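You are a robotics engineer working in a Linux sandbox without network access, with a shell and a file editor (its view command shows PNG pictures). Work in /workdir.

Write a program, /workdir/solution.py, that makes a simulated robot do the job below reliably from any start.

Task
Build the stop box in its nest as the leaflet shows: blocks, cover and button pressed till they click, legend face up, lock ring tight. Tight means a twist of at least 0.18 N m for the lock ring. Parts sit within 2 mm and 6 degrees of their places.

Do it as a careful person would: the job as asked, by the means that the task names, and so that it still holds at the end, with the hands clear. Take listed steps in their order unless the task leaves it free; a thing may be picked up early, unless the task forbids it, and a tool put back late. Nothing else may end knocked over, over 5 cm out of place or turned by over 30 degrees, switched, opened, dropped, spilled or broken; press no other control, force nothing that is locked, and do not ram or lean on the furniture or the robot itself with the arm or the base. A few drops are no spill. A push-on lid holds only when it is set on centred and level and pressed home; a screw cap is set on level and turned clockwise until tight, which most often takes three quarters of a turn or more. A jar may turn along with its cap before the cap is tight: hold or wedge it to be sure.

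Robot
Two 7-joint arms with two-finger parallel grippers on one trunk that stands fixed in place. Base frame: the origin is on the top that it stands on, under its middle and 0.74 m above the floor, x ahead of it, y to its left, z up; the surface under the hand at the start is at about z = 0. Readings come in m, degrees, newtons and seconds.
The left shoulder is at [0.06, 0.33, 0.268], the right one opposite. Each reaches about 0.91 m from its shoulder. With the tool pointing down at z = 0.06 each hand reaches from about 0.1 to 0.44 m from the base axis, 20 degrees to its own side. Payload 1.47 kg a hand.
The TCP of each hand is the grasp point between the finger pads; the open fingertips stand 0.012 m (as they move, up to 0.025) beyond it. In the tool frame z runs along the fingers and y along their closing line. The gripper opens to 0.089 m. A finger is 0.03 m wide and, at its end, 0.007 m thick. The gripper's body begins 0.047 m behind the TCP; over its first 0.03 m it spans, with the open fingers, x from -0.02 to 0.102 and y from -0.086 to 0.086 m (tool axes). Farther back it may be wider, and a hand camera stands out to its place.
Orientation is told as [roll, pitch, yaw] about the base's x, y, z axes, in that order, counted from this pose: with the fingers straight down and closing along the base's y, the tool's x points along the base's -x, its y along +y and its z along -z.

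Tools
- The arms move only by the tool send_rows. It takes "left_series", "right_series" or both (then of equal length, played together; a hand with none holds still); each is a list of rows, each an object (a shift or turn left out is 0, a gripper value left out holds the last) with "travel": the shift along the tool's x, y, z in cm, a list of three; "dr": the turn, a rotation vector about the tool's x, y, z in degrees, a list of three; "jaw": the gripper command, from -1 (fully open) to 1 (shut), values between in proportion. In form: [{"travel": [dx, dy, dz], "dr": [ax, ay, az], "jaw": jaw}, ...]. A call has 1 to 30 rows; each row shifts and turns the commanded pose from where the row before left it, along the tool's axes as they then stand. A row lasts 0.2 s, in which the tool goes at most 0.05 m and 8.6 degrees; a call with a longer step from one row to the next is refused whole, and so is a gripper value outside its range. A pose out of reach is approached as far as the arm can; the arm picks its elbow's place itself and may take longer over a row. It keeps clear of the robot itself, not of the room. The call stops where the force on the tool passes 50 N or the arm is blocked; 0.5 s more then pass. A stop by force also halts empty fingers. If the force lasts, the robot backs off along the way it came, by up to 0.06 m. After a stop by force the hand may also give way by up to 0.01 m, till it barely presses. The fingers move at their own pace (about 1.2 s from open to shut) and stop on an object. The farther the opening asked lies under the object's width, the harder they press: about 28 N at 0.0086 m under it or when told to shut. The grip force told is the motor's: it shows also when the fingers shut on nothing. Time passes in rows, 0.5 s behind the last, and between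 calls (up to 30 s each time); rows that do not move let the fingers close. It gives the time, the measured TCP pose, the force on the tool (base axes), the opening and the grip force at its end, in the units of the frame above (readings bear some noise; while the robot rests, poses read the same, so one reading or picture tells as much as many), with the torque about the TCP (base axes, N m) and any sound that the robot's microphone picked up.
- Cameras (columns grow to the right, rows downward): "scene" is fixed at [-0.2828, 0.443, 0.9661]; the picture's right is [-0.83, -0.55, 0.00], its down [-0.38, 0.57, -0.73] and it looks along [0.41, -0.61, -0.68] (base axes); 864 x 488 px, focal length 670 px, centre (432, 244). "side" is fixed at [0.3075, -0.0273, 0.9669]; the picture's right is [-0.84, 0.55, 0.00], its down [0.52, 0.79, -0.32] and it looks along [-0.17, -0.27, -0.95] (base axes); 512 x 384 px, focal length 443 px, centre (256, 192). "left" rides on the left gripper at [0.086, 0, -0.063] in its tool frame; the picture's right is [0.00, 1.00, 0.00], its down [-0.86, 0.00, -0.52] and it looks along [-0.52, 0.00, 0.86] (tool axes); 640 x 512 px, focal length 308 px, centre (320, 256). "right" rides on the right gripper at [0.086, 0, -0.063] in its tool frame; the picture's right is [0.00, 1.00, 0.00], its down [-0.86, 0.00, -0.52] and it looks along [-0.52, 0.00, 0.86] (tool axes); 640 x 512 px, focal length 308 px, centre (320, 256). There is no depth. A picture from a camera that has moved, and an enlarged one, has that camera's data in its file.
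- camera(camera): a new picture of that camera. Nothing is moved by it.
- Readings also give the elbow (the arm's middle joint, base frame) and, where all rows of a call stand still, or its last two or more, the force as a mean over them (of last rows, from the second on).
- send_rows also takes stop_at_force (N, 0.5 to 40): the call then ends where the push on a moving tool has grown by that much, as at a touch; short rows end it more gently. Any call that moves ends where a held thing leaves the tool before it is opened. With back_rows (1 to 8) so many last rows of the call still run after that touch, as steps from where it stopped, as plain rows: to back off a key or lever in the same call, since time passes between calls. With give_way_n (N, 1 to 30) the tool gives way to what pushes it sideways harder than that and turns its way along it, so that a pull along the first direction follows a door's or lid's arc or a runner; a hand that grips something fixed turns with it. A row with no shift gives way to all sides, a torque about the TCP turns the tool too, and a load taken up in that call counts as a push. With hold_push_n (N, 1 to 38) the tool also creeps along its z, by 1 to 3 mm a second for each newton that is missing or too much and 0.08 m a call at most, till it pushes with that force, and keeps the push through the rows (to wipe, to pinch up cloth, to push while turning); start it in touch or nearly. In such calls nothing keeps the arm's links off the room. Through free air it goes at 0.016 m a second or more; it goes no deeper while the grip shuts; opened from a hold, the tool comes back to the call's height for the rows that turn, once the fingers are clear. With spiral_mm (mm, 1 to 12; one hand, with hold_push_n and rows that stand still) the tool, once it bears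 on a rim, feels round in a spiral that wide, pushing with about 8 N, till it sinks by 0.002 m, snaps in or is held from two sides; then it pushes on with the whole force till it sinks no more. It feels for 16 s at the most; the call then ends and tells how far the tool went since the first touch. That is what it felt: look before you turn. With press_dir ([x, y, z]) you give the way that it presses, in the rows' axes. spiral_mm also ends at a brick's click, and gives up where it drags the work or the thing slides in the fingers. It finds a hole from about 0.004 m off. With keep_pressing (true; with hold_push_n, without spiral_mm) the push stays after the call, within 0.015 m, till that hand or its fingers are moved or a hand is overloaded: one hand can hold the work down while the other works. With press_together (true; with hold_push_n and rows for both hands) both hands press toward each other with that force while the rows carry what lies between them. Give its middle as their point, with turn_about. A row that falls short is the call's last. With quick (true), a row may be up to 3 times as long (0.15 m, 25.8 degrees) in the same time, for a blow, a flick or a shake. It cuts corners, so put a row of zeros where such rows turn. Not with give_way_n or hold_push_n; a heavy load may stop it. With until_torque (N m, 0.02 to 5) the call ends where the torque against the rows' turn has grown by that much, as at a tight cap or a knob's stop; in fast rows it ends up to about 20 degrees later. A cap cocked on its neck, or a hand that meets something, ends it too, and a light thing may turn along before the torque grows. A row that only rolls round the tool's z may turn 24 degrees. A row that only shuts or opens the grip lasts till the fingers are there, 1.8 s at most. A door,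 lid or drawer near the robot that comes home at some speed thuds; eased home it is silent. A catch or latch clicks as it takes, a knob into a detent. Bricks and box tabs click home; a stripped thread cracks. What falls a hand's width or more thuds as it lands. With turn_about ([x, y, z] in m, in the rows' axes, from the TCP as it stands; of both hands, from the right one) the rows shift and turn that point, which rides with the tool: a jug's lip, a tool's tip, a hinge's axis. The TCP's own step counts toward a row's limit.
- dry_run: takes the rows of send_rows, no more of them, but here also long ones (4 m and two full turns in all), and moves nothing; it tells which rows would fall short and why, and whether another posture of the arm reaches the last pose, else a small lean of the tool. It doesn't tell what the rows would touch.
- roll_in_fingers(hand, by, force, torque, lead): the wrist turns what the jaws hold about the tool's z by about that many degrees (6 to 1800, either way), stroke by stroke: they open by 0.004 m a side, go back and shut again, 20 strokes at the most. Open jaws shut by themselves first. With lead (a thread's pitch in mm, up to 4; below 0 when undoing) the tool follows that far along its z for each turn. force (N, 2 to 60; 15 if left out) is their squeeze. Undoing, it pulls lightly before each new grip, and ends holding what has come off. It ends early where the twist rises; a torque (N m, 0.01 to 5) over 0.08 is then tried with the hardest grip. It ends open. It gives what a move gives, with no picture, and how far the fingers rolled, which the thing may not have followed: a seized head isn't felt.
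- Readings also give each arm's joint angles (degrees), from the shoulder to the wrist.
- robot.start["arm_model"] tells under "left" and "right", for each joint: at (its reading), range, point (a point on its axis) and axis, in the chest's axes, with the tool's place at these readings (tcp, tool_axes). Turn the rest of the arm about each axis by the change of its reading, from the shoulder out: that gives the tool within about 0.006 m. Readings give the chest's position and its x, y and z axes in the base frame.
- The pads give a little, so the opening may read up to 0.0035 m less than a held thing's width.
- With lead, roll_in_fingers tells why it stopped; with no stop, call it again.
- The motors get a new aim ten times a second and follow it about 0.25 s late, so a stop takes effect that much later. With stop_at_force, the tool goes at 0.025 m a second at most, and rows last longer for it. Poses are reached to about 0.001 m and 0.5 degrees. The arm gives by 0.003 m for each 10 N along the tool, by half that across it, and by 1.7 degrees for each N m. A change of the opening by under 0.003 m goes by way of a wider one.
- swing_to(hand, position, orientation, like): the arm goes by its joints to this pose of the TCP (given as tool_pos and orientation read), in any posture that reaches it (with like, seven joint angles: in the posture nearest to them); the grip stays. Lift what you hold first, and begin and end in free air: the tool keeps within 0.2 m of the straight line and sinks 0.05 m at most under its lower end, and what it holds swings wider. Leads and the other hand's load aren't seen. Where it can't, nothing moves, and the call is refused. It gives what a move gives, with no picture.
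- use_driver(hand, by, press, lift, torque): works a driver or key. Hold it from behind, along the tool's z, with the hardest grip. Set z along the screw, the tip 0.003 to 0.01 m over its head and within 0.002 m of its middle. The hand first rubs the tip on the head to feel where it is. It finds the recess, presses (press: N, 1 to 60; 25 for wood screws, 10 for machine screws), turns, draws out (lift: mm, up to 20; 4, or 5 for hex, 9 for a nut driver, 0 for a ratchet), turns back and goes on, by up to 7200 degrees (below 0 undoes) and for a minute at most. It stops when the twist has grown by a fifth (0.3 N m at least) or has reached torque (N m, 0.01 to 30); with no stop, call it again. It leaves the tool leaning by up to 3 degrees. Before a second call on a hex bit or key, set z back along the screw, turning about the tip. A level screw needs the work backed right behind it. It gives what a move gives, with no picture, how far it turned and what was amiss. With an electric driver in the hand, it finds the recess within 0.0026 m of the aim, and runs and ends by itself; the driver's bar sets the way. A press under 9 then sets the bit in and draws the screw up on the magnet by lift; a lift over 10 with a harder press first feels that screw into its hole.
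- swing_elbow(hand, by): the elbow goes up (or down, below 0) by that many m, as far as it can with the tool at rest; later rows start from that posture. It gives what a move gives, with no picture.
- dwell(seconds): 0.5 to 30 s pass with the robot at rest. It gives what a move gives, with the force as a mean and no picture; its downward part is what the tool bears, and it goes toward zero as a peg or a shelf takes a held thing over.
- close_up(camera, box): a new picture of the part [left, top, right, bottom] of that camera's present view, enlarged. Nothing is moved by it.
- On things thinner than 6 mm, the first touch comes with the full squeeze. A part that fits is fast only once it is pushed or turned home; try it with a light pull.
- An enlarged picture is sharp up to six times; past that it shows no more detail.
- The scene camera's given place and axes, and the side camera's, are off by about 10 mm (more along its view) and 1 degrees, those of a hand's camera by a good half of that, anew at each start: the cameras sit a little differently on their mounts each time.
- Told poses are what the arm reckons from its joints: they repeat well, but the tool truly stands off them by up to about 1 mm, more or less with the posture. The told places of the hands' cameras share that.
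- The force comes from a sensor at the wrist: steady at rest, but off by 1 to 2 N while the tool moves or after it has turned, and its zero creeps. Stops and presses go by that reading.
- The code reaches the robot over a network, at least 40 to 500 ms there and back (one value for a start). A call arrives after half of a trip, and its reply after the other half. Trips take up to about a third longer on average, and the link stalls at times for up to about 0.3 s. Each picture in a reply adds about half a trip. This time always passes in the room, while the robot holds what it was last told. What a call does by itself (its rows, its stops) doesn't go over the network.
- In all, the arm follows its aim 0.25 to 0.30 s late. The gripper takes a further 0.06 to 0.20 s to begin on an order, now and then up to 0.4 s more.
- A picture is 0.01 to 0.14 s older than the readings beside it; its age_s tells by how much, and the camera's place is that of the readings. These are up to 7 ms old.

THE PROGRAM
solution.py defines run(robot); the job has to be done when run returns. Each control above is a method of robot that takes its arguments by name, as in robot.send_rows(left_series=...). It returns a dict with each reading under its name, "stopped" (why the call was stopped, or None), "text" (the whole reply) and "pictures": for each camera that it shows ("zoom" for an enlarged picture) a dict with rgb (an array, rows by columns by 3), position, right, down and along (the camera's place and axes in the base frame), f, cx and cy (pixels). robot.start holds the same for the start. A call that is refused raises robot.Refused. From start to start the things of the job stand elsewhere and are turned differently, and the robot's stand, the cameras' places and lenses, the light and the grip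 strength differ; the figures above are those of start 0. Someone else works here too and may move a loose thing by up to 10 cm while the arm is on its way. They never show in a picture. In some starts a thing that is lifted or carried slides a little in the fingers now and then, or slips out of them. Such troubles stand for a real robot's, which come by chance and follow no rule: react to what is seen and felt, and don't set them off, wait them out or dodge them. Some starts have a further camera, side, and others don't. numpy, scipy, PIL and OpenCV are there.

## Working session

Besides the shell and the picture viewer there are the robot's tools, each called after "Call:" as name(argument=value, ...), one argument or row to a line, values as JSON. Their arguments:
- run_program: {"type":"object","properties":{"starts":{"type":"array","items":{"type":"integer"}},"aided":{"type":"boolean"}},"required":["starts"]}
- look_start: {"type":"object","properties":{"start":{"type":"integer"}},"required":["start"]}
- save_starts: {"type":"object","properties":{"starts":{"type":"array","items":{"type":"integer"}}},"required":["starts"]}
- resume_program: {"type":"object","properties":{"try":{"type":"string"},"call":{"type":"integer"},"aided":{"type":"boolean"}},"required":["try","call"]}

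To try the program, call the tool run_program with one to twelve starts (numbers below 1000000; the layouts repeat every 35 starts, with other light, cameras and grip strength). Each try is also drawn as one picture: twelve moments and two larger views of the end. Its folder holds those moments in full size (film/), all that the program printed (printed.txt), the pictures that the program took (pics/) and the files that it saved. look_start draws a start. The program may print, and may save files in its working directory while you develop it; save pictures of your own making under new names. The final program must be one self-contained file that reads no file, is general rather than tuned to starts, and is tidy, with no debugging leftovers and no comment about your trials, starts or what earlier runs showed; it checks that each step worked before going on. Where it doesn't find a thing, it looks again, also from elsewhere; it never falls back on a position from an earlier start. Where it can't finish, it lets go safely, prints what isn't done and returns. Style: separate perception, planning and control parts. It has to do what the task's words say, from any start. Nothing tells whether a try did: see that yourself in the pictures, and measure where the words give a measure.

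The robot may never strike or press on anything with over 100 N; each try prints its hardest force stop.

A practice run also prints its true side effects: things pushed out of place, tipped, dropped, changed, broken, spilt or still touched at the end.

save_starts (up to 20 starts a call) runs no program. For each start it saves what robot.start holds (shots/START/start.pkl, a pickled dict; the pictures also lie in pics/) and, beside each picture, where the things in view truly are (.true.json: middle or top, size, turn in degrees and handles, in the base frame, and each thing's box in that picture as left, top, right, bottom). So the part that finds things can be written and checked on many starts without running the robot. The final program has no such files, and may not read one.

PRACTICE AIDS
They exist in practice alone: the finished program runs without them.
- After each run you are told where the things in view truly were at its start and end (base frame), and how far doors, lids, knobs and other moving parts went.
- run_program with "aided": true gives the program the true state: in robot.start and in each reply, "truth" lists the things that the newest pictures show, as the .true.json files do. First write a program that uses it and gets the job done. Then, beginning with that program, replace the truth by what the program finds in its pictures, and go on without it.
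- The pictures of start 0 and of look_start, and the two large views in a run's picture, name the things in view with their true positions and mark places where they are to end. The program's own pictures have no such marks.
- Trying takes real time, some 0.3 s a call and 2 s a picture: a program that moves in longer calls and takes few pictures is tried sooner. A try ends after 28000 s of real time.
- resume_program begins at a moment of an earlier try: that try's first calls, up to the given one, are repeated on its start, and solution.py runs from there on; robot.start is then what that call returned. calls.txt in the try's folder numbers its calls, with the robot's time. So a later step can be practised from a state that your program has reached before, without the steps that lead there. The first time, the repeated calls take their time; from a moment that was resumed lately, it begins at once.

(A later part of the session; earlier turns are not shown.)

```bash
cd /workdir && wc -l src/*.py && cat src/00_head.py src/10_shapes.py
```

```text
  111 src/00_head.py
  150 src/10_shapes.py
  223 src/20_view.py
   88 src/25_kinds.py
   99 src/30_find.py
   32 src/35_room.py
  107 src/36_measure.py
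   67 src/40_chain.py
  234 src/45_plan.py
  136 src/50_arm.py
  212 src/60_hands.py
  223 src/70_job.py
 1682 total
"""Builds the emergency stop box in its nest.

Lengths are in mm and angles in degrees; only the class Arm speaks the robot's units.
A pose is a 4 x 4 matrix, in the base frame unless its name says otherwise.
"""
import heapq
import re
from dataclasses import dataclass
from functools import cached_property, partial
from itertools import combinations, product

import cv2
import numpy as np
from scipy import ndimage
from scipy.optimize import linear_sum_assignment
from scipy.spatial import ConvexHull, cKDTree
from scipy.spatial.transform import Rotation


# ======================================================================================
# Geometry
# ======================================================================================

def shift(x=0.0, y=0.0, z=0.0):
    pose = np.eye(4)
    pose[:3, 3] = x, y, z
    return pose


def turn(x=0.0, y=0.0, z=0.0):
    """The turn given by a rotation vector."""
    pose = np.eye(4)
    pose[:3, :3] = cv2.Rodrigues(np.radians([x, y, z]))[0]
    return pose


def motion(vector):
    """A shift followed by a turn, from six numbers."""
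    return shift(*vector[:3]) @ turn(*vector[3:6])


def inverse(pose):
    back = np.eye(4)
    back[:3, :3] = pose[:3, :3].T
    back[:3, 3] = -pose[:3, :3].T @ pose[:3, 3]
    return back


def moved(pose, points):
    return np.asarray(points, float) @ pose[:3, :3].T + pose[:3, 3]


def turn_between(first, second):
    """The rotation vector from one pose to another, in the axes of the first."""
    return Rotation.from_matrix(first[:3, :3].T @ second[:3, :3]).as_rotvec(degrees=True)


def angle_between(first, second):
    return np.linalg.norm(turn_between(first, second))


def distance(first, second):
    return np.linalg.norm(first[:3, 3] - second[:3, 3])


def blend(first, second, share):
    between = first @ turn(*turn_between(first, second) * share)
    between[:3, 3] += (second[:3, 3] - first[:3, 3]) * share
    return between


def heading(pose):
    return np.degrees(np.arctan2(pose[1, 0], pose[0, 0]))


def lean(pose):
    """How far a pose's z axis is from straight up."""
    return np.degrees(np.arccos(np.clip(pose[2, 2], -1, 1)))


def wrap(angle, period=360):
    return (angle + period / 2) % period - period / 2


def box(xs, ys, zs, chamfer=0.0):
    """The corners of a box, given by its two limits along each axis."""
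    corners = np.array([(x, y, z) for x in xs for y in ys for z in zs], float)
    if not chamfer:
        return corners
    inward = np.sign(corners.mean(0) - corners) * chamfer
    return np.vstack([corners + inward * (1 - axis) for axis in np.eye(3)])


def lathe(*profile, sides=48):
    """The corners of a body round the z axis, from (radius, height) pairs."""
    angles = np.linspace(0, 2 * np.pi, sides, endpoint=False)
    return np.array([(r * np.cos(a), r * np.sin(a), z) for r, z in profile for a in angles])


def at_height(pose, height):
    return shift(z=height - pose[2, 3]) @ pose


POINT_DOWN = turn(y=180)


def hand_at(x, y, z, side, tilt=0.0):
    """The tool pointing down with its camera toward side; a tilt leans the wrist the camera's way."""
    return shift(x, y, z) @ turn(z=side) @ turn(y=tilt) @ turn(z=180) @ POINT_DOWN


# ======================================================================================
# Shapes of the parts and of the hand
# ======================================================================================

class Solid:
    """A union of convex pieces that tells which of its edges an eye sees.

    Blank pieces hide edges but have none of their own. Marks are further edges, each a closed or
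    open line of points with the direction that it faces. A bore is given by its two rims.
    """

    def __init__(self, pieces, blanks=(), marks=(), bore=(), creases=False, spacing=1.5):
        self.pieces = list(pieces) + list(blanks)
        self.bore = bore
        self.corners = np.vstack(self.pieces)
        self.middle = (self.corners.min(0) + self.corners.max(0)) / 2
        self.radius = np.linalg.norm(self.corners - self.middle, axis=1).max()
        hulls = [ConvexHull(piece) for piece in self.pieces]
        self.planes = [np.unique(hull.equations.round(6), axis=0) for hull in hulls]
        lines = [line for hull in hulls[:len(pieces)] for line in self._hull_edges(hull, creases)]
        for points, facing in marks:
            points = np.asarray(points, float)
            lines += [(a, b, facing, facing, True) for a, b in zip(points, points[1:])]
        samples = []
        for a, b, left, right, sharp in lines:
            length = np.linalg.norm(b - a)
            count = int(round(length / spacing + 0.2))
            samples += [np.r_[a + (b - a) * (i + 0.5) / count, (b - a) / length, left, right, sharp]
                        for i in range(count)]
        self.samples = np.array(samples).reshape(-1, 13)

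    @staticmethod
    def _hull_edges(hull, creases):
        for face, neighbours in enumerate(hull.neighbors):
            for other in neighbours[neighbours > face]:
                left, right = hull.equations[[face, other], :3]
                if left @ right < 0.9999:
                    a, b = hull.points[np.intersect1d(hull.simplices[face], hull.simplices[other])]
                    yield a, b, left, right, creases and left @ right < 0.6

    @cached_property
    def cloud(self):
        """Points that fill the solid."""
        points = [self.corners]
        for piece, planes in zip(self.pieces, self.planes):
            steps = [slice(low + 0.1, high - 0.1, 1j * (2 + (high - low) // 5))
                     for low, high in zip(piece.min(0), piece.max(0))]
            grid = np.mgrid[tuple(steps)].reshape(3, -1).T
            points.append(grid[(grid @ planes[:, :3].T + planes[:, 3]).max(1) < 0])
        return np.vstack(points)

    def crossed(self, points, eye):
        """For each line of sight: whether the solid lies before the point, and whether behind it."""
        before, behind = np.zeros((2, len(points)), bool)
        for planes in self.planes:
            height = points @ planes[:, :3].T + planes[:, 3] + 0.05
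            slope = (eye - points) @ planes[:, :3].T + 1e-12
            reach = -height / slope
            enter = np.where(slope < 0, reach, -np.inf).max(1)
            leave = np.where(slope > 0, reach, np.inf).min(1)
            before |= (enter < leave) & (leave > 0)
            behind |= (enter < leave) & (leave <= 0)
        return before, behind

    def edges(self, eye):
        """Points on the visible edges, their directions, their outward normals, which are outline."""
        points, along, left, right = (self.samples[:, i:i + 3] for i in (0, 3, 6, 9))
        sight = eye - points
        sight /= np.linalg.norm(sight, axis=1, keepdims=True)
        faces = np.stack([(left * sight).sum(1), (right * sight).sum(1)])
        contour = faces.prod(0) < 0
        chosen = np.flatnonzero(contour | (faces.min(0) > 0.15) & (self.samples[:, 12] > 0))
        before, behind = self.crossed(points[chosen], eye)
        chosen, behind = chosen[~before], behind[~before]
        return points[chosen], along[chosen], (left + right)[chosen], contour[chosen] & ~behind


UP = (0, 0, 1)


def circle(radius, height):
    points = lathe((radius, height))
    return np.vstack([points, points[:1]])


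def along_x(points):
    return moved(turn(y=90), points)


def rim_marks():
    """The edges of the base's rim: the inner ones, and the outer ones as seen from across the base."""
    marks = []
    for wall in (turn(z=angle) for angle in (0, 90, 180, 270)):
        for ends in ((-28, -13), (13, 28)):
            marks.append((moved(wall, [(31.15, y, 36) for y in ends]), UP))
            marks.append((moved(wall, [(34.15, y, 36) for y in ends]), moved(wall, (-0.93, 0, -0.37))))
    return marks


def slot_marks():
    """The sides of the slot, on both faces of its wall and across the rim."""
    marks = []
    for y in (-10, 10):
        marks += [([(31, y, 20), (31, y, 35)], (-1, 0, 0)), ([(34, y, 20), (34, y, 35)], (1, 0, 0)),
                  ([(31, y, 36), (34, y, 36)], UP)]
    return marks


# Each part stands on z = 0 of its own frame. The base's frame lies on the table under its middle,
# with x toward the slot; the gland's lies under its groove, with x toward its nose.
BLOCK = Solid([box((-6.05, 6.05), (-17.1, 17.1), (0, 40.4), 1.1)], blanks=[box((-2.5, 2.5), (-4, 4), (39, 44))])
GLAND = Solid([box((-4.7, -1.7), (-13.1, 13.1), (0, 20.7)), box((1.7, 4.7), (-13.1, 13.1), (0, 20.7)),
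               along_x(lathe((11.65, 4.7), (11.65, 21), sides=6) @ turn(z=30)[:3, :3]) + (0, 0, 10.1),
               along_x(lathe((8.7, 21), (8.7, 26), (3.7, 29.2), sides=32)) + (0, 0, 10.1)],
              blanks=[box((-1.8, 1.8), (-9.7, 9.7), (0, 20.7))], creases=True)
COVER = Solid([box((-34.15, 34.15), (-34.15, 34.15), (5.2, 33.4), 1.5),
               lathe((11.1, 33.4), (11.1, 45.6), (10.1, 47), sides=32)],
              blanks=[lathe((5, 47), (5, 61), sides=12)])
LEGEND = Solid([lathe((28.7, 0), (29.25, 0.55), (29.25, 2.35), (28.7, 2.9), sides=72)])
RING = Solid([lathe((16.1, 0), (16.1, 10))], marks=[(circle(12.4, 10), UP)],
             bore=(circle(10, 0), circle(10, 10)), creases=True)
BUTTON = Solid([lathe((20.2, 12.5), (20.2, 21.5), (15, 26.5), (8, 27.7), (2, 28), sides=64),
                lathe((10.4, 0), (10.4, 12.5), sides=32)])
WALLS = [moved(turn(z=angle), box((31, 34.5), (-34.5, 34.5), (6, 36))) for angle in (0, 90, 180, 270)]
NEST = Solid([box((-55.35, 55.35), (-55.35, 55.35), (0, 6))],
             blanks=[*WALLS, box((-40, 40), (-40, 40), (6, 16))], spacing=3)
STAND = Solid([], blanks=[box((-28, 28), (-28, 28), (0, 7)), lathe((16, 7), (16, 16), sides=12),
                          lathe((11, 16), (11, 22), sides=12)])
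RIM = Solid([], blanks=[box((-30, 30), (-30, 30), (6, 7))], marks=rim_marks(), spacing=2)
SLOT = Solid([], blanks=[box((-30, 30), (-30, 30), (6, 7))], marks=slot_marks(), spacing=1)
TRUNK = Solid([], blanks=[lathe((50, 0), (50, 62), sides=24), box((-60, 78), (-26, 26), (100, 127)),
                          lathe((20, 0), (20, 600), sides=12)])

FULL_GAP = 88.7
CAMERA_MOUNT = shift(86, 0, -63) @ turn(y=-31.16) @ turn(z=90)


def fingertip(gap):
    """How far the fingertips stand beyond the TCP: they swing on links of 55 mm."""
    return np.sqrt(55 ** 2 - (35.47 - (FULL_GAP - gap) / 2) ** 2) - 31.04


def fingers(gap):
    """The two fingers in the tool's frame."""
    tip, inner = fingertip(gap), gap / 2
    one = [box((-14.5, 14.5), (inner, inner + 6), (tip - 37, tip)),
           box((-16, 16), (inner + 5, inner + 12), (tip - 45, tip - 16)),
           box((-18, 18), (inner + 3, inner + 24), (tip - 80, tip - 38))]
    return Solid([], blanks=one + [piece * (1, -1, 1) for piece in one])
```

```bash
cd /workdir && cat src/20_view.py src/25_kinds.py
```

```text
# ======================================================================================
# Perception: pictures, and fitting shapes to their edges
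# ======================================================================================

BRIGHTNESS = np.full((1, 3), 0.577, np.float32)
HUE = np.array([(1, -1, 0), (0.5, 0.5, -1), (0.12, 0.12, 0.12)], np.float32)


TABLE, RED, GREEN, YELLOW, GREY, WHITE, SHADE, OTHER, HIDDEN = range(9)


def tints(picture):
    """How bright each pixel is, how pale (against green) and how warm, as logarithms."""
    red, green, blue = np.moveaxis(np.log(picture + 8), -1, 0)
    return green, red + blue - 2 * green, red - blue


def commonest(first, second):
    counts, firsts, seconds = np.histogram2d(first, second, 120, ((-0.8, 0.4), (-0.6, 0.6)))
    row, column = np.unravel_index(ndimage.gaussian_filter(counts, 2).argmax(), counts.shape)
    return firsts[row:row + 2].mean(), seconds[column:column + 2].mean()


class Camera:
    """What has been learnt of a hand's camera: how it sits on the hand, and how it shows colours."""

    def __init__(self):
        self.mount = CAMERA_MOUNT
        self.calibrated = False
        self.table_tint = self.contrast = None

    def learn_colours(self, views):
        """Notes the tint of the green table, and how far that is from the tint of white things."""
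        bright, pale, warm = tints(np.vstack([view.smooth[::2, ::2].reshape(-1, 3) for view in views]))
        brightest = bright + pale / 2 > np.percentile(bright + pale / 2, 93)
        white = commonest(pale[brightest], warm[brightest])
        greenish = (pale < white[0] - 0.09) & (np.abs(warm - white[1]) < 0.15)
        self.table_tint = commonest(pale[greenish], warm[greenish])
        self.contrast = np.clip(white[0] - self.table_tint[0], 0.12, 0.3)

    def colour_classes(self, picture, shadow_width):
        """Names each pixel's colour, relative to the table around it: that undoes wide shadows."""
        bright, pale, warm = tints(picture)
        pale, warm = (pale - self.table_tint[0]) / self.contrast, (warm - self.table_tint[1]) / self.contrast
        likely = (np.abs(pale + 0.45) < 0.95) & (np.abs(warm) < 0.55)
        bright = bright - (np.median(bright[likely]) if likely.any() else bright.mean())
        weight = ndimage.uniform_filter(likely + 0.005, shadow_width)
        bright, pale, warm = (layer - ndimage.uniform_filter(layer * likely, shadow_width) / weight
                              for layer in (bright, pale, warm))
        grey = (np.abs(pale - 1.4) < 0.85) & (np.abs(warm - 0.3) < 1)
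        table = (np.abs(pale) < 0.9) & (np.abs(warm) < 0.7)
        tests = {RED: (pale > 1.6) & (warm > 1.6), GREEN: (pale < -0.8) & (np.abs(warm) < -0.6 * pale),
                 YELLOW: (pale < 1.2) & (warm > np.clip(1.15 - 2 * bright, 0.8, 2.2)),
                 WHITE: grey & (bright > 0.2), GREY: grey, SHADE: table & (bright < -0.27), TABLE: table}
        return np.select(list(tests.values()), list(tests), OTHER).astype(np.uint8)


class View:
    """A picture from a hand's camera, with the pose of the tool and the gap of the fingers."""

    def __init__(self, picture, tool, gap, camera):
        self.rgb = np.asarray(picture["rgb"])
        self.smooth = cv2.GaussianBlur(self.rgb.astype(np.float32), (0, 0), 1.0)
        self.size = np.array(self.rgb.shape[1::-1])
        self.focal = picture["f"]
        self.centre = np.array([picture["cx"], picture["cy"]]) - 0.5
        self.tool, self.gap, self.camera = tool, gap, camera
        self.fingers = fingers(gap)

    @property
    def pose(self):
        return self.tool @ self.camera.mount

    def pixels(self, in_camera):
        return self.centre + self.focal * in_camera[..., :2] / np.maximum(in_camera[..., 2:], 1.0)

    def project(self, points):
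        return self.pixels(moved(inverse(self.pose), points))

    def on_level(self, pixels, height):
        """Where the lines of sight through pixels meet a level plane."""
        flat = (np.asarray(pixels, float) - self.centre) / self.focal
        rays = np.concatenate([flat, np.ones_like(flat[..., :1])], -1) @ self.pose[:3, :3].T
        return self.pose[:3, 3] + rays * (height - self.pose[2, 3]) / np.minimum(rays[..., 2:], -1e-6)

    def scale(self, point):
        """Pixels to a millimetre at a point."""
        return self.focal / max(moved(inverse(self.pose), point)[2], 1.0)

    def inside(self, pixels, margin=3):
        return ((pixels >= margin) & (pixels < self.size - margin)).all(-1)

    @cached_property
    def colours(self):
        colours = self.camera.colour_classes(self.smooth, int(60 * self.focal / self.pose[2, 3]))
        colours[grown(self.silhouette(self.fingers, self.tool), 12)] = HIDDEN
        return colours

    def silhouette(self, solid, pose, corner=(0, 0), size=None):
        """The pixels that a solid covers, in the whole picture or in a window of it."""
        place = inverse(self.pose) @ pose

        def filled(*pieces):
            mask = np.zeros((self.size if size is None else size)[::-1], np.uint8)
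            for piece in pieces:
                pixels = np.round((self.pixels(moved(place, piece)) - corner) * 16).astype(np.int32)
                cv2.fillConvexPoly(mask, cv2.convexHull(pixels), 1, cv2.LINE_8, 4)
            return mask > 0

        mask = filled(*solid.pieces)
        return mask & ~(filled(solid.bore[0]) & filled(solid.bore[1])) if solid.bore else mask

    def edges(self, solid, pose, screens=()):
        """The edges of a solid that this view shows; screens are (solid, pose) pairs that hide."""
        eye = self.pose[:3, 3]
        points, along, outward, outline = solid.edges(moved(inverse(pose), eye))
        world = moved(pose, points)
        pixels = self.project(world)
        seen = self.inside(pixels)
        for screen, place in [(self.fingers, self.tool), *screens]:
            back = inverse(place)
            seen &= ~screen.crossed(moved(back, world), moved(back, eye))[0]
        step = self.project(moved(pose, points + 0.1 * along)) - pixels
        normals = step[:, ::-1] * (1, -1) / (np.linalg.norm(step, axis=1, keepdims=True) + 1e-9)
        away = self.project(moved(pose, points + 0.1 * outward)) - pixels
        normals *= np.where((normals * away).sum(1) < 0, -1, 1)[:, None]
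        return Edges(points[seen], pixels[seen], normals[seen], outline[seen], seen.mean() if len(seen) else 0)


@dataclass
class Edges:
    points: np.ndarray
    pixels: np.ndarray
    normals: np.ndarray
    outline: np.ndarray
    share_seen: float


def grown(mask, pixels):
    return cv2.distanceTransform((~mask).view(np.uint8), cv2.DIST_L2, 3) <= pixels


def closed(mask, pixels):
    return ~grown(~grown(mask, pixels), pixels)


def sample(image, pixels):
    flat = pixels.reshape(len(pixels), -1, 2).astype(np.float32)
    values = cv2.remap(image, flat[..., 0], flat[..., 1], cv2.INTER_LINEAR, borderMode=cv2.BORDER_REPLICATE)
    return values.reshape(pixels.shape[:-1] + image.shape[2:])


def edge_strengths(view, edges, offsets, channels):
    """The change of colour across each edge, at these offsets along its normal."""
    steps = np.r_[offsets[0] - 1, offsets[0] - 0.5, offsets, offsets[-1] + 0.5, offsets[-1] + 1]
    across = edges.normals[:, None, None] * steps[:, None, None]
    beside = edges.normals[:, None, None, ::-1] * (1, -1) * np.array([-2.0, 0, 2])[:, None]
    profile = sample(view.smooth, edges.pixels[:, None, None] + across + beside).mean(2) @ channels.T
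    return np.linalg.norm(profile[:, 4:] - profile[:, :-4], axis=2)


def find_edges(view, edges, reach, channels):
    """The offset of the clearest edge within reach pixels of each expected one, and whether there is one."""
    offsets = np.arange(-np.ceil(reach) - 1, np.ceil(reach) + 1.1, 0.5)
    strength = edge_strengths(view, edges, offsets, channels)
    peak = (strength[:, 1:-1] >= strength[:, :-2]) & (strength[:, 1:-1] >= strength[:, 2:])
    best = (peak * strength[:, 1:-1] * np.exp(-(offsets[1:-1] / (reach + 1)) ** 2)).argmax(1)
    rows = np.arange(len(best))
    before, top, after = (strength[rows, best + i] for i in range(3))
    fraction = np.clip(0.5 * (before - after) / (before - 2 * top + after - 1e-9), -0.5, 0.5)
    return offsets[best + 1] + 0.5 * fraction, peak[rows, best] & (top > 4)


@dataclass
class Sight:
    """A solid in a view; place gives its pose in the camera's frame from the unknowns of a fit."""
    view: View
    solid: Solid
    place: object
    channels: np.ndarray
    screens: tuple = ()
    slack: float = 0.12


def fit_edges(sights, spread, reaches, start=None):
    """Finds the unknowns that lay the solids' edges on those of the pictures.

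    spread is how far each unknown is expected from zero, reaches how far (mm) edges are sought in each
    round. Returns the unknowns and, for each sight, the share of its edges that were met.
    """
    spread = np.asarray(spread, float)
    unknowns = np.zeros(len(spread)) if start is None else np.array(start, float)

    def measure(sight, reach):
        pose = sight.view.pose @ sight.place(unknowns)
        edges = sight.view.edges(sight.solid, pose, sight.screens)
        if len(edges.points) < 8:
            return None
        scale = sight.view.scale(moved(pose, sight.solid.middle))
        offsets, found = find_edges(sight.view, edges, reach * scale, sight.channels)
        return sight, edges, offsets, found, scale

    for reach in reaches:
        slopes, misses = [np.zeros((0, len(spread)))], [np.zeros(0)]
        for sight, edges, offsets, found, scale in filter(None, (measure(sight, reach) for sight in sights)):
            tolerance = max(reach * scale / 3, sight.slack * scale, 0.5)
            nudged = [sight.view.pixels(moved(sight.place(unknowns + nudge), edges.points)) - edges.pixels
                      for nudge in 0.01 * np.eye(len(spread))]
            slopes.append((nudged * edges.normals).sum(2).T[found] / 0.01 / tolerance)
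            misses.append(offsets[found] / tolerance)
        slopes, misses, step = np.vstack(slopes), np.concatenate(misses), np.zeros(len(spread))
        for _ in range(15):
            weighted = slopes.T * 0.25 / (1 + (misses - slopes @ step) ** 2)
            step = np.linalg.solve(weighted @ slopes + np.diag(spread ** -2.0),
                                   weighted @ misses - unknowns / spread ** 2)
        unknowns = unknowns + step
    shares = []
    for sight in sights:
        target = measure(sight, 0.6)
        shares.append(np.mean(target[3] & (np.abs(target[2]) < 0.35 * target[4] + 0.5)) if target else 0.0)
    return unknowns, shares


# ======================================================================================
# The things of the job
# ======================================================================================

@dataclass
class Grip:
    """How a part is held to fit it: where the fingertips go and to which side the camera stands, in its frame."""
    tips: tuple
    side: float
    width: float

    @property
    def tool(self):
        return hand_at(*self.tips, self.side) @ shift(z=-fingertip(self.width))


@dataclass
class Faces:
    """Two opposite faces by which a part can be moved. Their frame lies midway, with y from one to the other."""
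    frame: np.ndarray
    width: float
    size: tuple

    @cached_property
    def points(self):
        x, z = np.mgrid[-0.45:0.45:7j, -0.45:0.45:7j].reshape(2, -1)
        return moved(self.frame, np.c_[x * self.size[0], 0 * x, z * self.size[1]])


def diameters(height, width, size):
    return [Faces(shift(z=height) @ turn(z=angle), width, size) for angle in range(0, 180, 15)]


@dataclass(eq=False)
class Kind:
    """A kind of thing: how it looks and how it is held."""
    name: str
    solid: Solid
    colours: tuple = ()
    channels: np.ndarray = None
    period: int = 0  # the least turn about its z axis that leaves its shape the same; 0 for a round one
    grips: tuple = ()
    faces: tuple = ()
    supports: tuple = (0,)  # the heights at which it may be laid out

    def period_at(self, pose):
        """The least turn on the table that leaves it the same as it lies."""
        return self.period if abs(pose[2, 2]) > 0.999 else 360

    def alike(self, pose):
        """The poses in which it fills the same space."""
        return [pose @ turn(z=angle) for angle in range(0, 360, self.period or 15)]


@dataclass(eq=False)
class Thing:
    kind: Kind
    pose: np.ndarray
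    exact: bool = False  # whether the pose was measured from several sides

    @property
    def middle(self):
        return moved(self.pose, self.kind.solid.middle)

    @property
    def cloud(self):
        return moved(self.pose, self.kind.solid.cloud)


BLOCK_HOLDS = ([Grip((7, 0, 31), 0, 34)],
               [Faces(shift(z=20), 34, (12, 40)), Faces(shift(z=20) @ turn(z=90), 12, (34, 40))])
GLAND_HOLDS = ([Grip((21.5, 0, 3.5), side, 23.1) for side in (180, 0)],
               [Faces(shift(z=10.3), 26, (9, 20)), Faces(shift(8, 0, 10.3) @ turn(x=90), 20.5, (25, 11)),
                Faces(shift(12.2, 0, 10.1) @ turn(z=90), 33.8, (7, 7))])
KINDS = {kind.name: kind for kind in (
    Kind("nest", NEST, (GREY, WHITE), HUE, 90),
    Kind("stand", STAND),
    Kind("rim", RIM, channels=BRIGHTNESS),
    Kind("red block", BLOCK, (RED,), HUE, 180, *BLOCK_HOLDS),
    Kind("green block", BLOCK, (GREEN,), HUE, 180, *BLOCK_HOLDS),
    Kind("gland", GLAND, (GREY, SHADE), BRIGHTNESS, 360, *GLAND_HOLDS),
    Kind("cover", COVER, (YELLOW,), HUE, 90, [Grip((0, 0, 14), 0, 68)],
         [Faces(shift(z=20) @ turn(z=angle), 68, (40, 26)) for angle in (0, 90)]),
    Kind("legend", LEGEND, (YELLOW,), HUE, 0, [Grip((0, 0, -1.5), 0, 58)], diameters(1.5, 58, (6, 3)), (16, 0)),
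    Kind("ring", RING, (GREY, SHADE), BRIGHTNESS, 0, [Grip((0, 0, 3), 0, 32.8)], diameters(5, 32.8, (5, 10))),
    Kind("button", BUTTON, (RED,), HUE, 0, [Grip((0, 0, 10), 0, 39.6)], diameters(17, 39.6, (5, 9))))}
```

```bash
cd /workdir && cat src/30_find.py src/35_room.py
```

```text
# ======================================================================================
# Perception: finding things by their colour and outline
# ======================================================================================

LEAST_MATCH = 0.52


def overlap(view, kind, pose):
    """How well a thing's silhouette agrees with the patch of its colour, from 0 to 1; None if hidden."""
    middle = moved(pose, kind.solid.middle)
    scale, pixel = view.scale(middle), view.project(middle)
    if not view.inside(pixel):
        return None
    half = int(1.5 * scale * kind.solid.radius) + 5
    corner = pixel.astype(int) - half
    colours = cv2.warpAffine(view.colours, np.c_[np.eye(2), -corner], (2 * half, 2 * half),
                             flags=cv2.INTER_NEAREST, borderValue=HIDDEN)
    shape = view.silhouette(kind.solid, pose, corner, colours.shape)
    seen, own = shape & (colours != HIDDEN), np.any([colours == colour for colour in kind.colours], axis=0)
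    if seen.sum() < 0.7 * shape.sum():
        return None
    return (own & seen).sum() / (seen | own & grown(shape, 2 + 0.25 * half)).sum()


def match(views, kind, pose):
    """The mean overlap in the views that show the place. Of several views two must; one may disagree."""
    overlaps = sorted(share for share in (overlap(view, kind, pose) for view in views) if share is not None)
    overlaps = overlaps[len(overlaps) > 2:]
    return sum(overlaps) / max(len(overlaps), min(len(views), 2))


def patches(view, kind):
    """The middles of the patches of a kind's colour that have a fitting size and lie on the table."""
    count, patch, boxes, middles = cv2.connectedComponentsWithStats(np.isin(view.colours, kind.colours).view(np.uint8))
    for index in np.flatnonzero(boxes[1:, 4] > 25) + 1:
        across = 2 * kind.solid.radius * view.scale(view.on_level(middles[index], 10))
        if 0.3 < boxes[index, 2:4].max() / across < 1.5:
            left, top, width, height = boxes[index, :4]
            window = np.s_[max(top - 8, 0):top + height + 8, max(left - 8, 0):left + width + 8]
            own = patch[window] == index
            if np.mean(np.isin(view.colours[window][grown(own, 7) & ~grown(own, 3)], (TABLE, SHADE))) > 0.3:
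                yield middles[index]


def settle(views, kind, pose):
    """Turns and shifts a thing on the table to where it matches the views best."""
    def altered(x, y, angle):
        middle = moved(pose, kind.solid.middle)
        return shift(*middle + (x, y, 0)) @ turn(z=angle) @ shift(*-middle) @ pose

    period = kind.period_at(pose)
    best, pose = max(((match(views, kind, altered(0, 0, angle)), altered(0, 0, angle))
                      for angle in np.arange(0, period or 1, 15)), key=lambda pair: pair[0])
    for step in (4, 2, 1):
        steps = step * np.diag([1, 1, 3])[:3 if period else 2]
        for _ in range(6):
            score, nearby = max(((match(views, kind, altered(*move)), altered(*move)) for move in (*steps, *-steps)),
                                key=lambda pair: pair[0])
            if score <= best:
                break
            best, pose = score, nearby
    return best, pose


def candidates(views, kind):
    """Each place where a thing of this kind may lie, with its match."""
    for support in kind.supports:
        tried, rest = [], shift(z=support)
        middle = moved(rest, kind.solid.middle)
        for view in views:
            for pixel in patches(view, kind):
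                place = view.on_level(pixel, middle[2])
                pose = shift(*place - middle) @ rest
                if all(np.linalg.norm(place - other) > 12 for other in tried) and match(views, kind, pose) > 0.15:
                    tried.append(place)
                    score, pose = settle(views, kind, pose)
                    if score > LEAST_MATCH:
                        yield score, Thing(kind, pose)


def find_things(views, wanted, known=()):
    """The best matches for a list of kinds, each at a place of its own, away from the known things."""
    def together(first, second):
        return np.linalg.norm((first.middle - second.middle)[:2]) < 22

    places = []
    for score, thing in sorted((pair for kind in dict.fromkeys(wanted) for pair in candidates(views, kind)),
                               key=lambda pair: -pair[0]):
        if not any(together(thing, other) for other in known):
            place = next((place for place in places if any(together(thing, other) for _, other in place.values())), {})
            if not place:
                places.append(place)
            thing.score = score  #D
            place.setdefault(thing.kind, (score, thing))
    scores = np.array([[place.get(kind, [0])[0] for place in places] for kind in wanted])
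    return [places[column][wanted[row]][1] for row, column in zip(*linear_sum_assignment(-scores ** 2))
            if scores[row, column]]


class Room:
    """What stands on the table besides the job's things: the space that no picture has shown to be empty."""
    CELL, LEVEL, TALLEST = 8, 12, 300

    def __init__(self, views, things):
        self.cells = np.moveaxis(np.mgrid[-160:800:self.CELL, -880:600:self.CELL], 0, -1).astype(float)
        self.heights = np.full(self.cells.shape[:2], self.TALLEST)
        for view in views:
            self.carve(view, self.clear_pixels(view, things))
        lowest = ndimage.minimum_filter(self.heights, 3)
        layers = [np.insert(self.cells[(lowest <= level) & (level <= self.heights)], 2, level, axis=1)
                  for level in range(self.LEVEL, self.TALLEST + 1, self.LEVEL)]
        self.cloud = np.vstack([TRUNK.cloud, *layers])

    @staticmethod
    def clear_pixels(view, things):
        """Where a view shows the table with its white tape, or a known thing with its shadow."""
        scale = view.focal / view.pose[2, 3]
        clear = ~closed(view.colours != TABLE, 4)
        for thing in things:
            clear |= grown(view.silhouette(thing.kind.solid, thing.pose), 8 * scale)
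        clear |= closed(clear, 18 * scale) & np.isin(view.colours, (WHITE, GREY))
        return closed(clear, 6 * scale) & (view.colours != HIDDEN)

    def carve(self, view, clear):
        for level in range(0, self.TALLEST, self.LEVEL):
            pixels = view.project(np.insert(self.cells, 2, level, axis=2)).round().astype(int)
            empty = view.inside(pixels) & (self.heights > level)
            empty[empty] = clear[pixels[empty][:, 1], pixels[empty][:, 0]]
            self.heights[empty] = level
```

```bash
cd /workdir && cat src/36_measure.py src/40_chain.py
```

```text
# ======================================================================================
# Perception: exact poses from close views
# ======================================================================================

def calibrate(camera, nest, near, far):
    """Finds how the camera sits on the hand, from views of the nest with the hand turned both ways.

    Returns the pose of the nest, with x toward the slot of the base, and the share of edges met.
    """
    def mount(values):
        return CAMERA_MOUNT @ motion(values[:6])

    def plate(values):
        return nest @ shift(*values[6:8]) @ turn(z=values[8])

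    def base(values):
        return plate(values) @ shift(*values[9:11]) @ turn(z=values[11])

    def sights(views, solid, place, channels, **options):
        return [Sight(view, solid, lambda values, tool=view.tool: inverse(tool @ mount(values)) @ place(values),
                      channels, **options) for view in views]

    spread, values = (5, 5, 8, 0.5, 0.5, 0.5, 15, 15, 5, 0.5, 0.5, 0.5), None
    outlines = sights(near, NEST, plate, HUE) + sights(far, NEST, plate, HUE, slack=2.0)
    for reach in (15, 12, 10, 8, 6, 4, 3, 2, 1.2, 1, 0.7, 0.5, 0.5):
        rims = sights(near, RIM, base, BRIGHTNESS) if reach < 1.5 else []
        values, shares = fit_edges(outlines + rims, spread, [reach], values)
        camera.mount = mount(values)

    def slot_edges(pose):
        seen = [(view, view.edges(SLOT, pose)) for view in near]
        return sum(np.minimum(edge_strengths(view, edges, np.arange(-2, 2.1, 0.5), BRIGHTNESS).max(1), 15).sum()
                   for view, edges in seen if len(edges.points))

    side = max((turn(z=angle) for angle in (0, 90, 180, 270)), key=lambda side: slot_edges(base(values) @ side))
    camera.debug = values, sorted(slot_edges(base(values) @ turn(z=a)) for a in (0, 90, 180, 270))  #D
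    return plate(values) @ side, np.mean(shares[:len(near)])


FIXED = 0.01


def fit_pose(view, kind, pose, spread, reaches, frame=None, screens=()):
    """Moves a thing till its edges fit a view; returns the share of them that were met, and its pose.

    spread is how far it is expected to shift along the axes of a frame and to turn about them.
    """
    frame = shift(*moved(pose, kind.solid.middle)) if frame is None else frame
    back, rest = inverse(view.pose) @ frame, inverse(frame) @ pose
    sight = Sight(view, kind.solid, lambda values: back @ motion(values) @ rest, kind.channels, screens)
    values, shares = fit_edges([sight], spread, reaches)
    note("fit", kind.name, values, round(shares[0], 2))  #D
    return shares[0], frame @ motion(values) @ rest


def snap_to_edges(view, kind, pose):
    """Shifts and turns a thing on the table to where its edges meet the strongest ones of the picture."""
    middle = moved(pose, kind.solid.middle)
    shifts, step = np.mgrid[-9:10, -9:10, :1].reshape(3, -1).T, 0.7 * view.scale(middle)
    options = []
    for angle in range(0, kind.period_at(pose) or 1, 5):
        turned = shift(*middle) @ turn(z=angle) @ shift(*-middle) @ pose
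        edges = view.edges(kind.solid, turned)
        if len(edges.points):
            pixels = view.project(moved(turned, edges.points) + shifts[:, None])
            change = sample(view.smooth, pixels + step * edges.normals) - sample(view.smooth, pixels - step * edges.normals)
            scores = np.sqrt(np.minimum(np.linalg.norm(change @ kind.channels.T, axis=2), 50)).mean(1)
            options.append((scores.max(), shift(*shifts[scores.argmax()]) @ turned))
    return max(options, key=lambda option: option[0], default=(0, pose))[1]


def measure_on_table(view, thing):
    """The exact pose of a thing that lies about where it was last seen, or None if it does not."""
    kind = thing.kind
    score, pose = settle([view], kind, thing.pose)
    note("settle", kind.name, round(score, 2), pose[:2, 3] - thing.pose[:2, 3])  #D
    if score < LEAST_MATCH:
        return None
    spread = (2, 2, FIXED, FIXED, FIXED, 6 if kind.period_at(pose) else FIXED)
    share, pose = fit_pose(view, kind, snap_to_edges(view, kind, pose), spread, (1.5, 1, 0.7, 0.5))
    return pose if share > 0.4 else None


def measure_in_hand(view, kind, held):
    """The pose of a held part in the tool's frame; it may have slid and swung between the pads."""
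    pads = view.tool @ shift(z=fingertip(view.gap) - 6)
    share, pose = fit_pose(view, kind, view.tool @ held, (2, 0.4, 2, 0.4, 1, 0.4), (2, 1.2, 0.7, 0.4), pads)
    if share < 0.7:
        wider = fit_pose(view, kind, view.tool @ held, (6, 0.4, 6, 0.4, 10, 0.4), (8, 6, 4, 3, 2, 1.2, 0.7, 0.4), pads)
        share, pose = wider if wider[0] > share + 0.1 else (share, pose)
    return inverse(view.tool) @ pose if share > 0.35 else None


def measure_box(view, landmark, screens):
    """The pose of the box, which has a little play in its nest, from the edges of its rim or its cover."""
    spread = (0.8, 0.8, FIXED, FIXED, FIXED, 0.6)
    share, pose = fit_pose(view, landmark.kind, landmark.pose, spread, (1.2, 0.7, 0.4), screens=screens)
    return pose if share > 0.35 else landmark.pose


def sits_there(view, thing):
    """Whether a view shows a part within 2 mm of its place."""
    spread = (2, 2, 2, FIXED, FIXED, 2 if thing.kind.period else FIXED)
    share, pose = fit_pose(view, thing.kind, thing.pose, spread, (2, 1.2, 0.7, 0.4))
    return share > 0.35 and distance(pose, thing.pose) < 2



# ======================================================================================
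# Planning: postures, grasps and routes
# ======================================================================================

ROUTE_HEIGHTS = (150, 200, 260, 330, 400)


class Chain:
    """The seven joints of an arm."""

    def __init__(self, model, chest):
        self.rest = np.array(model["at"])
        self.limits = np.array(model["range"]) + (3, -3)
        self.points = moved(chest, np.multiply(model["point"], 1000))
        self.axes = np.array(model["axis"]) @ chest[:3, :3].T
        self.axes /= np.linalg.norm(self.axes, axis=1, keepdims=True)
        tool = shift(*np.multiply(model["tcp"], 1000))
        tool[:3, :3] = Rotation.from_matrix(np.transpose(model["tool_axes"])).as_matrix()
        self.tool = chest @ tool
        self.foot = self.points[0, :2]

    def forward(self, joints):
        """The tool's pose, and a point on each joint's axis with its direction."""
        frame, points, axes = np.eye(4), [], []
        for point, axis, angle in zip(self.points, self.axes, joints - self.rest):
            points.append(moved(frame, point))
            axes.append(frame[:3, :3] @ axis)
            step = turn(*axis * angle)
            step[:3, 3] = point - step[:3, :3] @ point
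            frame = frame @ step
        return frame @ self.tool, np.array(points), np.array(axes)

    def bearing(self, pose):
        x, y = pose[:2, 3] - self.foot
        return np.degrees(np.arctan2(y, x))

    def posture(self, goal):
        """The joint angles for a pose, or None. The elbow is on top, and leans a little when tightly folded."""
        sense, bearing = np.sign(self.axes[0, 2]), self.bearing(goal)
        joints = np.array([sense * bearing, 0, 0, 130, 0, 50, sense * wrap(bearing - heading(goal))])
        for _ in range(25):
            tool, points, axes = self.forward(joints)
            miss = np.r_[(goal[:3, 3] - tool[:3, 3]) / 4, tool[:3, :3] @ turn_between(tool, goal)]
            slopes = np.vstack([np.radians(np.cross(axes, tool[:3, 3] - points)).T / 4, axes.T])
            elbow = np.clip(165 - joints[3], -12, 0) - joints[2]
            step = np.linalg.lstsq(np.vstack([slopes, 0.01 * np.eye(7)[2]]), np.r_[miss, 0.01 * elbow], rcond=None)[0]
            before, joints = joints, np.clip(joints + step / max(1, np.abs(step).max() / 30), *self.limits.T)
            if np.abs(joints - before).max() < 0.05:
                break
        return joints if np.linalg.norm(miss) < 0.3 else None

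    def reaches(self, goal):
        """Whether the arm can come down to a pose from above, with its links clear of the trunk.

        Near its foot it gains a little more by leaning its elbow.
        """
        outward = turn(z=self.bearing(goal))[:3, 0]
        if self.posture(goal) is None and self.posture(shift(*20 * outward) @ goal) is None:
            return False
        above = self.posture(at_height(goal, ROUTE_HEIGHTS[0]))
        if above is None:
            return False
        joints = self.forward(above)[1]
        return np.linalg.norm(np.linspace(joints[:-1, :2], joints[1:, :2], 12), axis=2).min() > 88
```

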